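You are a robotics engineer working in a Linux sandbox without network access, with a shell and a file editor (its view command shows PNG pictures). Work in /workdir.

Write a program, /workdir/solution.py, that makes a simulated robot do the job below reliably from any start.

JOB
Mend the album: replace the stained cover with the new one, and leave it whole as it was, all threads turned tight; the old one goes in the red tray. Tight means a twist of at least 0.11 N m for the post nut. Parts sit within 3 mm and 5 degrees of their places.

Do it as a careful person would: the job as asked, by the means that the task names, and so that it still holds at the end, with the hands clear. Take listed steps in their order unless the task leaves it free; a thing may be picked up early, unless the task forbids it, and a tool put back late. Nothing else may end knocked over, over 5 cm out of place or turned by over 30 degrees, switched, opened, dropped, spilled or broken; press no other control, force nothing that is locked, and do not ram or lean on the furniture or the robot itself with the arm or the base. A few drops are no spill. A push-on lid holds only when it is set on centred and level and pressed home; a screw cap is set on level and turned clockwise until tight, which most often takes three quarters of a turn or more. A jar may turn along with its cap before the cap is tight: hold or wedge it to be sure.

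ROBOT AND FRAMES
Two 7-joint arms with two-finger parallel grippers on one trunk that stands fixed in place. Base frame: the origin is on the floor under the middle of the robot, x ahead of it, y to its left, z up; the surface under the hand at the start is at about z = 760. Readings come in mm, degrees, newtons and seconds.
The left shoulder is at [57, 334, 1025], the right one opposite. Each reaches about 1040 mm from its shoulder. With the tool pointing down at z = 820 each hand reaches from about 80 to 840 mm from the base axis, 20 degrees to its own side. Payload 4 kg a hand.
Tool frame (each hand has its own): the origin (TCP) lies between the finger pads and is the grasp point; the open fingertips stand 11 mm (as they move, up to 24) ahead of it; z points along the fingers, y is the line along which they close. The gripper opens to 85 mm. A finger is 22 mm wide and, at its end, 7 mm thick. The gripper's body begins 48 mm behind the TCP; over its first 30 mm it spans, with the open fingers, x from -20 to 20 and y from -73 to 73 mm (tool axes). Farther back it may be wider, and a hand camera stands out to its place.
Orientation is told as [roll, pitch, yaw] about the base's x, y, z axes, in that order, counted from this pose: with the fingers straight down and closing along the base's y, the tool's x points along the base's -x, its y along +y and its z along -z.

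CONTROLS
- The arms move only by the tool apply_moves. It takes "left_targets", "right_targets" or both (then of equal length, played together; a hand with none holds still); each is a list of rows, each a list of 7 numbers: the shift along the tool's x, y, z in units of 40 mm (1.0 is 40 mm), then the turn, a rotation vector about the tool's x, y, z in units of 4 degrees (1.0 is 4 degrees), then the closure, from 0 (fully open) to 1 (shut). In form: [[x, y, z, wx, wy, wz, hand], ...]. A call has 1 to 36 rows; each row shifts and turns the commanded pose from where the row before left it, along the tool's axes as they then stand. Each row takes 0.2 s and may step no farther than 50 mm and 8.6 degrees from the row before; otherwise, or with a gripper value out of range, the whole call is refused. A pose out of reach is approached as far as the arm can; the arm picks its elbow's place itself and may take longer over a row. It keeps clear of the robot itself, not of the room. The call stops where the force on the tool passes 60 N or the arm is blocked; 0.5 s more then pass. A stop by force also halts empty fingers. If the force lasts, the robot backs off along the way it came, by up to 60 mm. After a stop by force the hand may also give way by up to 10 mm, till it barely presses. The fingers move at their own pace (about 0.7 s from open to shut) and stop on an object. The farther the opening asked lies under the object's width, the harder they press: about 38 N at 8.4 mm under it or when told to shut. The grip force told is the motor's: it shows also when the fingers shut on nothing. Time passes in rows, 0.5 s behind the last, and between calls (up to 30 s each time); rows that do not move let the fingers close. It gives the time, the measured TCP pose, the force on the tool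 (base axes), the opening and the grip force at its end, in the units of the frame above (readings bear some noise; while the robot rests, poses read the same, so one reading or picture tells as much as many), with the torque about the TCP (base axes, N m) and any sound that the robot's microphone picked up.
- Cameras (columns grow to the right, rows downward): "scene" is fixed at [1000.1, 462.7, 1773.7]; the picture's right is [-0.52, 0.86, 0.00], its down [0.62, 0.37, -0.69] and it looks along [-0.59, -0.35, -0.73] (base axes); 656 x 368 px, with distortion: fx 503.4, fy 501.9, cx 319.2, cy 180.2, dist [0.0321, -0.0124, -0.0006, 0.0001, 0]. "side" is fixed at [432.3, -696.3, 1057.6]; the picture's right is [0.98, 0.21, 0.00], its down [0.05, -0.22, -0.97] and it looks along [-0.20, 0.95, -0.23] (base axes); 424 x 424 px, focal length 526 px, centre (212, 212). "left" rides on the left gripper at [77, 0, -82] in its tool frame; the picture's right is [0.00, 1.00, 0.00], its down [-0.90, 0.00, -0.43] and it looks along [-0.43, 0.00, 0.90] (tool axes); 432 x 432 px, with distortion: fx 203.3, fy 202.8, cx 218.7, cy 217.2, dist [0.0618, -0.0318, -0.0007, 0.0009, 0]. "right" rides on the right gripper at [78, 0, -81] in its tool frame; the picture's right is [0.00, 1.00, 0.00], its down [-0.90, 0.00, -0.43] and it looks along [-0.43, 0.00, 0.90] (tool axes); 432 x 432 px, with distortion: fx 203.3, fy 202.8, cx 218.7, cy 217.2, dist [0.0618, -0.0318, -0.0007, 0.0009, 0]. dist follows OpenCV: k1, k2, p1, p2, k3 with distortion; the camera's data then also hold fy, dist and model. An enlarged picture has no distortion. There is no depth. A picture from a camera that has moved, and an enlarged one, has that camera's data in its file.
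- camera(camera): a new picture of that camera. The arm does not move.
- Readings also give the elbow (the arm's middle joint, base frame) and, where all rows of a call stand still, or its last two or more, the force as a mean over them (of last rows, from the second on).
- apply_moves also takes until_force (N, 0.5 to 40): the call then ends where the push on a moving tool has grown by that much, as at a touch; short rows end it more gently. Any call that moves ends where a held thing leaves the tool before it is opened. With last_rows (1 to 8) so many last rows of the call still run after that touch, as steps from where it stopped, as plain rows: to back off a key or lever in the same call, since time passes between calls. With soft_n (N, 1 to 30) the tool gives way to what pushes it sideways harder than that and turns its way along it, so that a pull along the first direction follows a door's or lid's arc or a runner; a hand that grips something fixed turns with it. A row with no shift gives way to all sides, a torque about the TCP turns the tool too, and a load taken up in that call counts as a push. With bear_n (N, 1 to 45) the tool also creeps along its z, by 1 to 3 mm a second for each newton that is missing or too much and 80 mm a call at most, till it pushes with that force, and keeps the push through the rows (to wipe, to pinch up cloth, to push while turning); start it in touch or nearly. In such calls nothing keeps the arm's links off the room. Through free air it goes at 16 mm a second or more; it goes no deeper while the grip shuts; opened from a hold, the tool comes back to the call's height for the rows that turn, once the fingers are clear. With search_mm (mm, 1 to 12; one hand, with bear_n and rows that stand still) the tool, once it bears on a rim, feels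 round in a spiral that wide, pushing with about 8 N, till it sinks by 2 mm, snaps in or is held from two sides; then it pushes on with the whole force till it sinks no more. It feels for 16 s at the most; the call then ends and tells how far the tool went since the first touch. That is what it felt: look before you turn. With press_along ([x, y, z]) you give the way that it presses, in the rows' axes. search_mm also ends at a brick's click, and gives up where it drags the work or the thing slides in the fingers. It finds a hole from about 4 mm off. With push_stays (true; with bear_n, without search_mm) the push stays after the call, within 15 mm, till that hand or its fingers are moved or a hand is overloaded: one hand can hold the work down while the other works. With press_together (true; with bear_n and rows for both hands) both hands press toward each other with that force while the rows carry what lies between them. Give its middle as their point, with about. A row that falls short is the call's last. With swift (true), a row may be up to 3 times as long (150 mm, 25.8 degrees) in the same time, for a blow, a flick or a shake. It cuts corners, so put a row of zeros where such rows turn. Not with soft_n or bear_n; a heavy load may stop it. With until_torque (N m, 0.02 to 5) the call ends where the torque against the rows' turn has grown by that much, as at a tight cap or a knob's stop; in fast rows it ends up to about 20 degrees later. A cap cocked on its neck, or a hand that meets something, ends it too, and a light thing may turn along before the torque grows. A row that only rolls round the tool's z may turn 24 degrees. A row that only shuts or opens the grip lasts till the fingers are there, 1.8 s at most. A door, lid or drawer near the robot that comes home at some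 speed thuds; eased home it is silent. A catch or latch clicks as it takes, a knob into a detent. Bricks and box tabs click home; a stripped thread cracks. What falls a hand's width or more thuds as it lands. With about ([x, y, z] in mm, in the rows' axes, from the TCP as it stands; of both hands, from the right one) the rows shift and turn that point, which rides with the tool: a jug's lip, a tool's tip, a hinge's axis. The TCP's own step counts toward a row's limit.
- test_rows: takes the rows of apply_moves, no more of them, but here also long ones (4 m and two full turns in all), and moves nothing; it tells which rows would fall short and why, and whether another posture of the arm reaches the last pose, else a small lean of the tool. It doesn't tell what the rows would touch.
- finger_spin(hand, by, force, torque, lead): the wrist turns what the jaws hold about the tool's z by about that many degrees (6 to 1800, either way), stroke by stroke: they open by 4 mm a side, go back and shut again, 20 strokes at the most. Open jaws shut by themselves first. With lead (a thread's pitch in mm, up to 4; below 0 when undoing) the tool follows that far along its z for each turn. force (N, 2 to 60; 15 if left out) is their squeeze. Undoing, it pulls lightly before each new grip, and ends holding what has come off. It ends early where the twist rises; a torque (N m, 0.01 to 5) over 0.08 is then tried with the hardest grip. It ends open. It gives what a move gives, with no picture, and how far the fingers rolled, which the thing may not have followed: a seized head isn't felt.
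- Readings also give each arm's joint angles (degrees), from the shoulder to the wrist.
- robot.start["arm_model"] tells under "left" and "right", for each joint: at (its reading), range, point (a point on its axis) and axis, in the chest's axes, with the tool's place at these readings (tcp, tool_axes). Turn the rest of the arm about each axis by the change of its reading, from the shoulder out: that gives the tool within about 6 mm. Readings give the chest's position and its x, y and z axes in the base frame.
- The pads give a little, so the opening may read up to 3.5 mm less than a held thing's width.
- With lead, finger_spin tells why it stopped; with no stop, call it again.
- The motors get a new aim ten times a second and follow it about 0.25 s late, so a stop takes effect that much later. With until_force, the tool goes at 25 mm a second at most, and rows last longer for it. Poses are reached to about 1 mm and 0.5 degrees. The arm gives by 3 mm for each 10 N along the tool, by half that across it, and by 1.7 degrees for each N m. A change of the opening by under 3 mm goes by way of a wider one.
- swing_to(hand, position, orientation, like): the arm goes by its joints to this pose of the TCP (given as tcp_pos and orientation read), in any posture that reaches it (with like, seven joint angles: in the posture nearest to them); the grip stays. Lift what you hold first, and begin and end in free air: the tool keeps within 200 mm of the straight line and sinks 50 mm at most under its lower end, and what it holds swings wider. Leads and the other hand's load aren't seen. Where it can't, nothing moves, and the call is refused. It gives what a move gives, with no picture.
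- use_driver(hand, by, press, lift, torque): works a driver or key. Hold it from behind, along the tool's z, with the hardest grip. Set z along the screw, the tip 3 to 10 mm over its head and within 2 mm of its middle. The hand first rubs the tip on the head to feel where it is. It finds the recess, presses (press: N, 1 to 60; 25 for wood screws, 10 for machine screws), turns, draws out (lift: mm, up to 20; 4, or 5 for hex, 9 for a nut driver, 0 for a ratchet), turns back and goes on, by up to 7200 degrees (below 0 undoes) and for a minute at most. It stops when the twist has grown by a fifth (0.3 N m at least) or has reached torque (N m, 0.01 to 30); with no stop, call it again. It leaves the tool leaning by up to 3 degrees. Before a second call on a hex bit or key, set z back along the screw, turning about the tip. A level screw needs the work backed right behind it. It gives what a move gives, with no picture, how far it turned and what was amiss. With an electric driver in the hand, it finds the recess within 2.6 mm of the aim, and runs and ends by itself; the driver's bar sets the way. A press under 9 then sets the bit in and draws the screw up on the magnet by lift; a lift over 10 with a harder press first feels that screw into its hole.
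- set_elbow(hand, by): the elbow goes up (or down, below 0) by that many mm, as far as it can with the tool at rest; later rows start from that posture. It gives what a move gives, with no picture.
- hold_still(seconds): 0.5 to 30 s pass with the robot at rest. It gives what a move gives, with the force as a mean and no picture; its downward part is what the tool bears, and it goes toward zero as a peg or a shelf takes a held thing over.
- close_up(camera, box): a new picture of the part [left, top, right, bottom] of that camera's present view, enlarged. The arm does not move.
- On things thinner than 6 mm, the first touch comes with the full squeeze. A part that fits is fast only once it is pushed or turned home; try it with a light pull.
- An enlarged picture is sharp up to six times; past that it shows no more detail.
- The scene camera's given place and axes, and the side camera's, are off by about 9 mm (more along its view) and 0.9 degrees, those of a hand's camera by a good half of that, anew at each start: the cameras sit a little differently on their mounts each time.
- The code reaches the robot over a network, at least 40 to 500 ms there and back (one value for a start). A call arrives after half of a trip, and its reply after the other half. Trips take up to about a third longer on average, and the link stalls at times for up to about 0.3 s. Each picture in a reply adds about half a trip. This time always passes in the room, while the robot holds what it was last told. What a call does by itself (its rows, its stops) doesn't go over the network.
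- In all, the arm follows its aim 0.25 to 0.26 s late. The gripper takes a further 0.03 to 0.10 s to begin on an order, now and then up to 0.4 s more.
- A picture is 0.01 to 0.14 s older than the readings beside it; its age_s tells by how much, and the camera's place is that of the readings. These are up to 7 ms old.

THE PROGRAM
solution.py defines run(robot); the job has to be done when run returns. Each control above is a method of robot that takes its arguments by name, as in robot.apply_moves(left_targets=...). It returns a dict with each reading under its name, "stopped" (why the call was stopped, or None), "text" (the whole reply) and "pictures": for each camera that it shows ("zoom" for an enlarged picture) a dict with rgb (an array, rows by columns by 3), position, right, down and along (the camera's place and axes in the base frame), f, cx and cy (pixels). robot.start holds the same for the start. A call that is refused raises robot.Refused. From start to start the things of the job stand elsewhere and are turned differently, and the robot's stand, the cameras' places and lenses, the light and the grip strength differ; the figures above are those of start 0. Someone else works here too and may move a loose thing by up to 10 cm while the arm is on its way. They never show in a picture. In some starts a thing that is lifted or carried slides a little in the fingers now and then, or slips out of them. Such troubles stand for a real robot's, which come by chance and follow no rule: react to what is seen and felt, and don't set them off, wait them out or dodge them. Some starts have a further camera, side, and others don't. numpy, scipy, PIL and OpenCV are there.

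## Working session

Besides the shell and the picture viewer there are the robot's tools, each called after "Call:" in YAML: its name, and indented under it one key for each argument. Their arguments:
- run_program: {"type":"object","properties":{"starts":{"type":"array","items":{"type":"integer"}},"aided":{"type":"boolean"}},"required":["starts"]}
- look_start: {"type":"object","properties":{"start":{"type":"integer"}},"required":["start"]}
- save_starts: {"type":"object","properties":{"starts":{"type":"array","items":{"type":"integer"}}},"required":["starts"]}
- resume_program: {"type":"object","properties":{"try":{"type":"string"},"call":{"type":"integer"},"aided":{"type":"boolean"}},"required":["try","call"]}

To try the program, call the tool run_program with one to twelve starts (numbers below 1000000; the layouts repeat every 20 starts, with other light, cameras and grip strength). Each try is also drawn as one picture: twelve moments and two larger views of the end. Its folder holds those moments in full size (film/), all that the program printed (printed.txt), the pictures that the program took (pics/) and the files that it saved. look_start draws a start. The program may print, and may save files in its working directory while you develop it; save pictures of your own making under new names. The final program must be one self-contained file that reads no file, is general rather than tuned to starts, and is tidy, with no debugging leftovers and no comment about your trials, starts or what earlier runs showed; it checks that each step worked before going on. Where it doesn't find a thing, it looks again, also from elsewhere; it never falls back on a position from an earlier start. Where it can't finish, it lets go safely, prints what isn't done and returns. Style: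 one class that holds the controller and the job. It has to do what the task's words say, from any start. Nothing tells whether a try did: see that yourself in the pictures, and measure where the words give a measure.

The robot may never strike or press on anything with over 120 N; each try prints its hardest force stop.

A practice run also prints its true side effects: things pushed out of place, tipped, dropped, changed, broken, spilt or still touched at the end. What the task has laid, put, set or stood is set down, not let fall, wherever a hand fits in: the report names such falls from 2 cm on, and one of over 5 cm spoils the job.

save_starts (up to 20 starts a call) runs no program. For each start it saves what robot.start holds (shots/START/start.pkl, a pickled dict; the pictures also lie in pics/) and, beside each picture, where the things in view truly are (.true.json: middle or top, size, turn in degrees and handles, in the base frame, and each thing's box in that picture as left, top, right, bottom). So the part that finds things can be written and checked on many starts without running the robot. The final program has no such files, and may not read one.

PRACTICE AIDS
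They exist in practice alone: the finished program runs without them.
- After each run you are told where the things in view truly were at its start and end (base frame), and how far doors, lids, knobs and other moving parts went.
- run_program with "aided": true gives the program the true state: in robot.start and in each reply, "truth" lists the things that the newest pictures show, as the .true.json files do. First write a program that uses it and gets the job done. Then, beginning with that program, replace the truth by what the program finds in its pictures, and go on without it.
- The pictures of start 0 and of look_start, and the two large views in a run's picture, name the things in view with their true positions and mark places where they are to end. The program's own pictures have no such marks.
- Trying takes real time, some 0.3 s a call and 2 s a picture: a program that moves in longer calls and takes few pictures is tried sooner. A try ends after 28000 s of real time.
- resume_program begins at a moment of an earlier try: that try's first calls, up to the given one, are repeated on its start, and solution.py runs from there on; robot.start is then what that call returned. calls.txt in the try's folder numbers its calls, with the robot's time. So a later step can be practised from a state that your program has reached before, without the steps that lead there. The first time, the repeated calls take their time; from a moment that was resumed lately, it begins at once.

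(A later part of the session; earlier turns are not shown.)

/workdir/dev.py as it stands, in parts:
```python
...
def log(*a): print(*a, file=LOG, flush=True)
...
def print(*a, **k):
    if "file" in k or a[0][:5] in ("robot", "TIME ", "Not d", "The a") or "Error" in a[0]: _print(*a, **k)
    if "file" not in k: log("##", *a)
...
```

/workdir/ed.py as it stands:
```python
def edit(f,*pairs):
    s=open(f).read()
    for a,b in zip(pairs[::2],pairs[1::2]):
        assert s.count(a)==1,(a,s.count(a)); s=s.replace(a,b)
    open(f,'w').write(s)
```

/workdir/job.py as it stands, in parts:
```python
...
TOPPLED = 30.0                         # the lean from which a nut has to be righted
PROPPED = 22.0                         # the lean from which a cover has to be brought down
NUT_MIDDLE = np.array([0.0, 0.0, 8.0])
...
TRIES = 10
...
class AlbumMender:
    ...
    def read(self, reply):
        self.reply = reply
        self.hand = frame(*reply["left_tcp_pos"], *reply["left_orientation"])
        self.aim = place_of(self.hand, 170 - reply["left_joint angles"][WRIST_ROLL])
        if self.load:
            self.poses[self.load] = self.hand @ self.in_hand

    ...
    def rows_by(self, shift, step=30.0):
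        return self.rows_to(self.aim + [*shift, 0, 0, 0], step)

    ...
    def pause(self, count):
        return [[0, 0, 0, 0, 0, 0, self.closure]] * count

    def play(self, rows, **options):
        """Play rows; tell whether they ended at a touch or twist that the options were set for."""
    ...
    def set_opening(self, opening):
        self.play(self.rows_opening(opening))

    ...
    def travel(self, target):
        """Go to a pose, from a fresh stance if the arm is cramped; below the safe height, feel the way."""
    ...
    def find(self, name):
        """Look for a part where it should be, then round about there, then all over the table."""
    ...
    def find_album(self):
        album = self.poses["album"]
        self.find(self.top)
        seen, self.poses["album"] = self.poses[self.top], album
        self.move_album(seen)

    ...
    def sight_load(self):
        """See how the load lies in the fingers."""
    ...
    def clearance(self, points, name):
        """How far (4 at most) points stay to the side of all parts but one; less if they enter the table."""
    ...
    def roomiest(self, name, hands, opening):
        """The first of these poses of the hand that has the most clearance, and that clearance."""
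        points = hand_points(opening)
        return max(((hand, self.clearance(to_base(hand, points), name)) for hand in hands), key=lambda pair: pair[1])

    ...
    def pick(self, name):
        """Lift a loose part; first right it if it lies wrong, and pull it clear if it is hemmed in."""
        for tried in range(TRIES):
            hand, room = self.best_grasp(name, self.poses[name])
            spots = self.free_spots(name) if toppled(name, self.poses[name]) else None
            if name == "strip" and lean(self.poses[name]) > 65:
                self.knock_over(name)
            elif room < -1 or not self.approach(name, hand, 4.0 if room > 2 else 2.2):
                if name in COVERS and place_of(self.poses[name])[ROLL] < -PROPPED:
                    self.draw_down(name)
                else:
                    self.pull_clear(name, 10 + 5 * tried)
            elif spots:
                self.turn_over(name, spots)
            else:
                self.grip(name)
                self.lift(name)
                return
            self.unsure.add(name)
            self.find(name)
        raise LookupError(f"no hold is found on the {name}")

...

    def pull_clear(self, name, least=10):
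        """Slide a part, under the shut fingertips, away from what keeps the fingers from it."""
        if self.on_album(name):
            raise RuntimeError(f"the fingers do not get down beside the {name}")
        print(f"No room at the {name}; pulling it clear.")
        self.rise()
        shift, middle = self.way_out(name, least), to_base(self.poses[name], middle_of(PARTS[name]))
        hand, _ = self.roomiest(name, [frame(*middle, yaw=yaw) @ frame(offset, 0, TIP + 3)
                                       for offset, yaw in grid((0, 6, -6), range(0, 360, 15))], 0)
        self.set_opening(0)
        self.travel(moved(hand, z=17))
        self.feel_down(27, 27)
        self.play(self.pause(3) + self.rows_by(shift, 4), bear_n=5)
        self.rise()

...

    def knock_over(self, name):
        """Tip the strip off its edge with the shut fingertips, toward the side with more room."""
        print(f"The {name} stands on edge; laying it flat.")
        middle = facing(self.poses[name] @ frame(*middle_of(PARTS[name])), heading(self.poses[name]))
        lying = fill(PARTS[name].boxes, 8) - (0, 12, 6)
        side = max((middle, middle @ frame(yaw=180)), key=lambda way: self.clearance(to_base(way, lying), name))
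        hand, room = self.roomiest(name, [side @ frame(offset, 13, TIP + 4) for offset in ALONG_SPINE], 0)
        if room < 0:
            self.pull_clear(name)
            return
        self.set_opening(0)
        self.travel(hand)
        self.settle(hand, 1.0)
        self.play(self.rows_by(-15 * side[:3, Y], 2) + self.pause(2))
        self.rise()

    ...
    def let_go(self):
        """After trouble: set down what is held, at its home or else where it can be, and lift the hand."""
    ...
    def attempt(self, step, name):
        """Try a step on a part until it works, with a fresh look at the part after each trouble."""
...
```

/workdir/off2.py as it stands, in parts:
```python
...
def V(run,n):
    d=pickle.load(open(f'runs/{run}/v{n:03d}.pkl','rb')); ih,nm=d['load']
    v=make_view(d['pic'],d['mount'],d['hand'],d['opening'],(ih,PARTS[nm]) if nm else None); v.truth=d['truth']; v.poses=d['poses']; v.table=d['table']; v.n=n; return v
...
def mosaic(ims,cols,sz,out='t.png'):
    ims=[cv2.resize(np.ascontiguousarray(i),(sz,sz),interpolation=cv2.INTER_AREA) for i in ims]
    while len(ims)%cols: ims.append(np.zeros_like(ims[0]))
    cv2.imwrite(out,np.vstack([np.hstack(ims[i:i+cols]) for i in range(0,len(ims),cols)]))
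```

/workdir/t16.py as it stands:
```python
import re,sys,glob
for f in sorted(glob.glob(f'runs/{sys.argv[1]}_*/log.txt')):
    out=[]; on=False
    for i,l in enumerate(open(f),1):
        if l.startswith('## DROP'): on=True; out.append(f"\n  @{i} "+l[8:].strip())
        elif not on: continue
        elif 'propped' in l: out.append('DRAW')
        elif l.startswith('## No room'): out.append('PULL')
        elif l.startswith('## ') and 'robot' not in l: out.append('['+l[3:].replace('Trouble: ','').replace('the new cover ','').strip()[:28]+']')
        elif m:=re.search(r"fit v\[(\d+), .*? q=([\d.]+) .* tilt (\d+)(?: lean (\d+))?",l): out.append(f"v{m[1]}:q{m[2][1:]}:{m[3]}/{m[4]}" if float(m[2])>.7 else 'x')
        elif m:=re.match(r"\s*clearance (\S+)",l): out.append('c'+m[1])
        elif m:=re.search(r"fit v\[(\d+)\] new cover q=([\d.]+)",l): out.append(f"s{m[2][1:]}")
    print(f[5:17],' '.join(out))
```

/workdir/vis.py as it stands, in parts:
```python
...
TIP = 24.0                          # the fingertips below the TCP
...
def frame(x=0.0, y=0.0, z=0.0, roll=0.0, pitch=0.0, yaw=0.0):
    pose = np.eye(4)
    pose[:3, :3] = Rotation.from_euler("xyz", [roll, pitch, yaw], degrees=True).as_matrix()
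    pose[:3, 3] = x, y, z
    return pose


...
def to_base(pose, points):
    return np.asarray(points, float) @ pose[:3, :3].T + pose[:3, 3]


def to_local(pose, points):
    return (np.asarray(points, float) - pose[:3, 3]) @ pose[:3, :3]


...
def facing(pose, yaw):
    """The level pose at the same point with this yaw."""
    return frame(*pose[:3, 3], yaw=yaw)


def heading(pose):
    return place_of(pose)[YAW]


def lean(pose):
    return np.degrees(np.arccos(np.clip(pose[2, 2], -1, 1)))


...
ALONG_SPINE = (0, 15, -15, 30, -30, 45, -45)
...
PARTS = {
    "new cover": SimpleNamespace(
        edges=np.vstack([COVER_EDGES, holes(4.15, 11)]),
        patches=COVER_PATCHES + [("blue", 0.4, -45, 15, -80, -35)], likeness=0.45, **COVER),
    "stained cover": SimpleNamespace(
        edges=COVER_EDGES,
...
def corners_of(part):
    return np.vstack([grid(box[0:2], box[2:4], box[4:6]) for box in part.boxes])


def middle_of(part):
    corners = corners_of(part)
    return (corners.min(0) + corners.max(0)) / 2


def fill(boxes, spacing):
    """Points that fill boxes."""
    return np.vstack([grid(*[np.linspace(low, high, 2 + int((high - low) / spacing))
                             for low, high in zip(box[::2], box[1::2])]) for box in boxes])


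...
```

```bash
cd /workdir && cat > t13.py <<'EOF'
from ed import edit
edit('job.py','''            if name == "strip" and lean(self.poses[name]) > 65:
''','''            if name == "strip" and lean(self.poses[name]) > (PROPPED if room < -1 else 65):
''')
edit('job.py','''        """Tip the strip off its edge with the shut fingertips, toward the side with more room."""
        print(f"The {name} stands on edge; laying it flat.")
        middle = facing(self.poses[name] @ frame(*middle_of(PARTS[name])), heading(self.poses[name]))
        lying = fill(PARTS[name].boxes, 8) - (0, 12, 6)
        side = max((middle, middle @ frame(yaw=180)), key=lambda way: self.clearance(to_base(way, lying), name))
        hand, room = self.roomiest(name, [side @ frame(offset, 13, TIP + 4) for offset in ALONG_SPINE], 0)
        if room < 0:
            self.pull_clear(name)
            return
''','''        """Push the strip off its edge or its prop with the shut fingertips, toward the side with more room."""
        print(f"The {name} is tipped up; laying it flat.")
        part, pose = PARTS[name], self.poses[name]
        middle = facing(pose @ frame(*middle_of(part)), heading(pose))
        beside = to_local(middle, to_base(pose, corners_of(part)))[:, Y].max() + 10
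        lying = fill(part.boxes, 8) - (0, 12, 6)
        side = max((middle, middle @ frame(yaw=180)), key=lambda way: self.clearance(to_base(way, lying), name))
        hand, room = self.roomiest(name, [side @ frame(offset, beside, TIP + 3) for offset in ALONG_SPINE], 0)
        if room < 0:
            self.pull_clear(name, least)
            return
''')
edit('job.py','def knock_over(self, name):','def knock_over(self, name, least):')
edit('job.py','def pull_clear(self, name, least=10):','def pull_clear(self, name, least):')
edit('job.py','self.knock_over(name)','self.knock_over(name, least)')
edit('job.py','self.pull_clear(name, 10 + 5 * tried)','self.pull_clear(name, least)')
edit('job.py','''        for tried in range(TRIES):
''','''        for least in np.linspace(10, 55, TRIES):   # each slide is to be longer than the last
''')
edit('job.py','# the lean from which a cover has to be brought down','# the lean from which a part is too steep to drag by friction')
edit('job.py','''self.play(self.rows_by(-15 * side[:3, Y], 2) + self.pause(2))''','''self.play(self.rows_by(-15 * side[:3, Y], 2) + self.pause(2), until_force=10)''')
edit('t16.py',"elif 'propped' in l","elif 'tipped up' in l: out.append('PUSH')\n        elif 'propped' in l")
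edit('t16.py',r'''r"fit v\[(\d+)\] new cover q''',r'''r"fit v\[(\d+)\] (?:new cover|strip) q''')
EOF
python t13.py; cat > x9.py <<'EOF'
def experiment(m, k):
    m.limit = 1200; name = "strip"
    for s in [(m.get_ready, "stained cover"), (m.find, "tray"), (m.find_supply, "new cover"), (m.take_off, "near nut"), (m.take_off, "far nut")]: m.attempt(*s)
    def fetch(n): m.find_album(); m.find(n); m.pick(n); m.sight_load()
    for i in range(12):
        if not m.attempt(fetch, name) or m.reply["t"] > 1000: break
        d, dx, dyaw = m.rng.choice([m.rng.uniform(-18, -6), m.rng.uniform(-18, -6), m.rng.uniform(5, 20)]), m.rng.uniform(-25, 25), m.rng.normal(0, 5)
        try:
            m.travel(m.poses["album"] @ frame(dx, d, 58, yaw=dyaw) @ np.linalg.inv(m.in_hand))
            m.load = None; m.set_opening(34); m.play(m.pause(3)); log(f"## DROP d={d:.0f}")
        except RuntimeError as e: log("## natural", e); m.let_go()
        m.unsure.add(name)
    print("robot ok", i, m.load)
EOF
cat vis.py job.py dev.py x9.py > solution.py && python -c "import ast;ast.parse(open('solution.py').read())" && awk 'length>120' vis.py job.py
```

```text
(no output)
```

Call:
run_program:
  starts: [232,224,227,220,222]
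  aided: true

```text
start 232: the program ran to its end; ended at 1035 s after 488 calls; force stops 0; side effects: album strip is still touched; picture: runs/031_start232/film.png
truly, at the start (base frame, mm): album middle [492.0, 133.0, 784.0], turned -96.0 degrees; new cover middle [515.0, 317.0, 777.0], turned -102.0 degrees; spine strip middle [497.0, 176.0, 796.0], turned -96.0 degrees; post nut middle [455.0, 180.0, 805.0], turned -96.0 degrees; post nut middle [539.0, 171.0, 805.0], turned -96.0 degrees; stained cover middle [492.0, 133.0, 787.0], turned -96.0 degrees; red tray top [477.0, -70.0, 764.0], turned -90.0 degrees; red tray middle [477.0, -70.0, 771.0], turned -90.0 degrees; cover board middle [715.0, 270.0, 761.0], turned -87.0 degrees; bone folder middle [825.0, 338.0, 763.0], turned -82.0 degrees; blank board middle [720.0, 120.0, 761.0], turned -3.0 degrees; blank board middle [715.0, 20.0, 761.0], turned 2.0 degrees; eraser middle [830.0, 210.0, 766.0], turned -70.0 degrees
truly, at the end (base frame, mm): album middle [493.0, 124.0, 784.0], turned -93.0 degrees; new cover middle [515.0, 317.0, 777.0], turned -102.0 degrees; spine strip middle [503.0, 129.0, 821.0], turned 84.0 degrees; post nut middle [504.0, 237.0, 766.0], turned -141.0 degrees; post nut middle [445.0, 240.0, 766.0], turned -126.0 degrees; stained cover middle [492.0, 124.0, 787.0], turned -93.0 degrees; red tray top [477.0, -70.0, 764.0], turned -90.0 degrees; red tray middle [477.0, -70.0, 771.0], turned -90.0 degrees; blank board middle [720.0, 120.0, 761.0], turned -3.0 degrees; blank board middle [715.0, 20.0, 761.0], turned 2.0 degrees; cover board middle [715.0, 270.0, 761.0], turned -87.0 degrees; eraser middle [830.0, 210.0, 766.0], turned -70.0 degrees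; pencil middle [845.0, 50.0, 764.0], turned 82.0 degrees; bone folder middle [825.0, 338.0, 763.0], turned -82.0 degrees; ruler middle [895.0, 150.0, 761.0], turned -88.0 degrees; curved needle middle [648.0, -499.0, 763.0], turned 84.0 degrees
robot ok 7 strip
robot time 1035.0 real 1478 views 127 calls 359

start 224: the program ran to its end; ended at 1211 s after 480 calls; force stops 0; side effects: none; picture: runs/031_start224/film.png
truly, at the start (base frame, mm): album middle [374.0, 111.0, 784.0], turned -84.0 degrees; new cover middle [333.0, 252.0, 777.0], turned -92.0 degrees; spine strip middle [370.0, 154.0, 796.0], turned -84.0 degrees; post nut middle [328.0, 150.0, 805.0], turned -84.0 degrees; post nut middle [411.0, 158.0, 805.0], turned -84.0 degrees; stained cover middle [374.0, 111.0, 787.0], turned -84.0 degrees; red tray top [377.0, -120.0, 764.0], turned -90.0 degrees; red tray middle [377.0, -120.0, 771.0], turned -90.0 degrees; cover rest middle [333.0, 252.0, 766.0], turned -2.0 degrees; blank board middle [615.0, -30.0, 761.0], turned 2.0 degrees; blank board middle [620.0, 70.0, 761.0], turned -3.0 degrees; cover board middle [615.0, 220.0, 761.0], turned -87.0 degrees; bone folder middle [725.0, 288.0, 763.0], turned -82.0 degrees
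truly, at the end (base frame, mm): album middle [381.0, 110.0, 784.0], turned -80.0 degrees; new cover middle [371.0, 242.0, 778.0], turned -58.0 degrees; spine strip middle [387.0, 180.0, 763.0], turned -82.0 degrees; post nut middle [448.0, 244.0, 767.0], turned 146.0 degrees; post nut middle [488.0, 175.0, 766.0], turned 159.0 degrees; stained cover middle [381.0, 110.0, 787.0], turned -81.0 degrees; red tray top [377.0, -120.0, 764.0], turned -90.0 degrees; cover rest middle [334.0, 252.0, 766.0], turned -1.0 degrees; cover board middle [615.0, 220.0, 761.0], turned -87.0 degrees; red tray middle [377.0, -120.0, 771.0], turned -90.0 degrees; curved needle middle [548.0, -549.0, 763.0], turned 84.0 degrees; blank board middle [620.0, 70.0, 761.0], turned -3.0 degrees; red thread tail middle [608.0, -571.0, 763.0]; red thread middle [618.0, -551.0, 763.0]; blank board middle [615.0, -30.0, 761.0], turned 2.0 degrees
TIME LIMIT
robot time 1211.4 real 1767 views 121 calls 357

start 227: the program ran to its end; ended at 1014 s after 480 calls; force stops 0; side effects: album strip is still touched; picture: runs/031_start227/film.png
truly, at the start (base frame, mm): album middle [418.0, 113.0, 784.0], turned -102.0 degrees; new cover middle [449.0, 291.0, 777.0], turned -66.0 degrees; spine strip middle [426.0, 156.0, 796.0], turned -102.0 degrees; post nut middle [385.0, 164.0, 805.0], turned -102.0 degrees; post nut middle [468.0, 147.0, 805.0], turned -102.0 degrees; stained cover middle [418.0, 113.0, 787.0], turned -102.0 degrees; red tray top [427.0, -70.0, 764.0], turned -90.0 degrees; red tray middle [427.0, -70.0, 771.0], turned -90.0 degrees; cover board middle [665.0, 270.0, 761.0], turned -87.0 degrees; bone folder middle [775.0, 338.0, 763.0], turned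 -82.0 degrees; blank board middle [665.0, 20.0, 761.0], turned 2.0 degrees; eraser middle [780.0, 210.0, 766.0], turned -70.0 degrees; blank board middle [670.0, 120.0, 761.0], turned -3.0 degrees
truly, at the end (base frame, mm): album middle [421.0, 102.0, 784.0], turned -97.0 degrees; new cover middle [449.0, 291.0, 777.0], turned -66.0 degrees; spine strip middle [389.0, 111.0, 820.0], turned 82.0 degrees; post nut middle [494.0, 204.0, 766.0], turned -141.0 degrees; post nut middle [546.0, 140.0, 766.0], turned 128.0 degrees; stained cover middle [421.0, 102.0, 787.0], turned -98.0 degrees; red tray top [427.0, -70.0, 764.0], turned -90.0 degrees; red tray middle [427.0, -70.0, 771.0], turned -90.0 degrees; blank board middle [670.0, 120.0, 761.0], turned -3.0 degrees; blank board middle [665.0, 20.0, 761.0], turned 2.0 degrees; cover board middle [665.0, 270.0, 761.0], turned -87.0 degrees; eraser middle [780.0, 210.0, 766.0], turned -70.0 degrees; pencil middle [795.0, 50.0, 764.0], turned 82.0 degrees; curved needle middle [598.0, -499.0, 763.0], turned 84.0 degrees; bone folder middle [775.0, 338.0, 763.0], turned -82.0 degrees; red thread tail middle [658.0, -521.0, 763.0]
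robot ok 8 strip
robot time 1013.6 real 1481 views 127 calls 348

start 220: the program ran to its end; ended at 1070 s after 502 calls; force stops 0; side effects: album strip is still touched; picture: runs/031_start220/film.png
truly, at the start (base frame, mm): album middle [430.0, 85.0, 784.0], turned -113.0 degrees; new cover middle [362.0, 274.0, 777.0], turned -99.0 degrees; spine strip middle [447.0, 125.0, 796.0], turned -113.0 degrees; post nut middle [409.0, 141.0, 805.0], turned -113.0 degrees; post nut middle [486.0, 108.0, 805.0], turned -113.0 degrees; stained cover middle [430.0, 85.0, 787.0], turned -113.0 degrees; red tray top [377.0, -120.0, 764.0], turned -90.0 degrees; red tray middle [377.0, -120.0, 771.0], turned -90.0 degrees; blank board middle [615.0, -30.0, 761.0], turned 2.0 degrees; blank board middle [620.0, 70.0, 761.0], turned -3.0 degrees; cover board middle [615.0, 220.0, 761.0], turned -87.0 degrees; pencil middle [745.0, 0.0, 764.0], turned 82.0 degrees; bone folder middle [725.0, 288.0, 763.0], turned -82.0 degrees; eraser middle [730.0, 160.0, 766.0], turned -70.0 degrees; thread roll middle [802.0, -177.0, 783.0], turned -78.0 degrees
truly, at the end (base frame, mm): album middle [433.0, 81.0, 784.0], turned -104.0 degrees; new cover middle [362.0, 274.0, 777.0], turned -99.0 degrees; spine strip middle [401.0, 169.0, 823.0], turned -107.0 degrees; post nut middle [469.0, 181.0, 766.0], turned 167.0 degrees; post nut middle [515.0, 181.0, 766.0], turned 92.0 degrees; stained cover middle [433.0, 81.0, 787.0], turned -105.0 degrees; red tray top [377.0, -120.0, 764.0], turned -90.0 degrees; cover board middle [615.0, 220.0, 761.0], turned -87.0 degrees; blank board middle [620.0, 70.0, 761.0], turned -3.0 degrees; red tray middle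 [377.0, -120.0, 771.0], turned -90.0 degrees; blank board middle [615.0, -30.0, 761.0], turned 2.0 degrees; eraser middle [730.0, 160.0, 766.0], turned -70.0 degrees; bone folder middle [725.0, 288.0, 763.0], turned -82.0 degrees; red thread tail middle [608.0, -571.0, 763.0]; red thread middle [618.0, -551.0, 763.0]; pencil middle [745.0, 0.0, 764.0], turned 82.0 degrees
robot ok 6 strip
robot time 1069.6 real 1512 views 128 calls 366

start 222: the program ran to its end; ended at 1003 s after 489 calls; force stops 0; side effects: album strip is still touched; picture: runs/031_start222/film.png
truly, at the start (base frame, mm): album middle [388.0, 83.0, 784.0], turned -55.0 degrees; new cover middle [431.0, 265.0, 777.0], turned -68.0 degrees; spine strip middle [363.0, 118.0, 796.0], turned -55.0 degrees; post nut middle [329.0, 94.0, 805.0], turned -55.0 degrees; post nut middle [398.0, 142.0, 805.0], turned -55.0 degrees; stained cover middle [388.0, 83.0, 787.0], turned -55.0 degrees; red tray top [377.0, -120.0, 764.0], turned -90.0 degrees; red tray middle [377.0, -120.0, 771.0], turned -90.0 degrees; blank board middle [615.0, -30.0, 761.0], turned 2.0 degrees; blank board middle [620.0, 70.0, 761.0], turned -3.0 degrees; cover board middle [615.0, 220.0, 761.0], turned -87.0 degrees; bone folder middle [725.0, 288.0, 763.0], turned -82.0 degrees; pencil middle [745.0, 0.0, 764.0], turned 82.0 degrees
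truly, at the end (base frame, mm): album middle [387.0, 73.0, 784.0], turned -45.0 degrees; new cover middle [431.0, 265.0, 777.0], turned -68.0 degrees; spine strip middle [399.0, 98.0, 819.0], turned -45.0 degrees; post nut middle [324.0, 166.0, 766.0], turned -59.0 degrees; post nut middle [329.0, 228.0, 766.0], turned -149.0 degrees; stained cover middle [387.0, 73.0, 787.0], turned -45.0 degrees; red tray top [377.0, -120.0, 764.0], turned -90.0 degrees; red tray middle [377.0, -120.0, 771.0], turned -90.0 degrees; blank board middle [620.0, 70.0, 761.0], turned -3.0 degrees; blank board middle [615.0, -30.0, 761.0], turned 2.0 degrees; cover board middle [615.0, 220.0, 761.0], turned -87.0 degrees; eraser middle [730.0, 160.0, 766.0], turned -70.0 degrees; pencil middle [745.0, 0.0, 764.0], turned 82.0 degrees; red thread tail middle [608.0, -571.0, 763.0]; red thread middle [618.0, -551.0, 763.0]; bone folder middle [725.0, 288.0, 763.0], turned -82.0 degrees
robot ok 8 strip
robot time 1003.0 real 1368 views 126 calls 360
```

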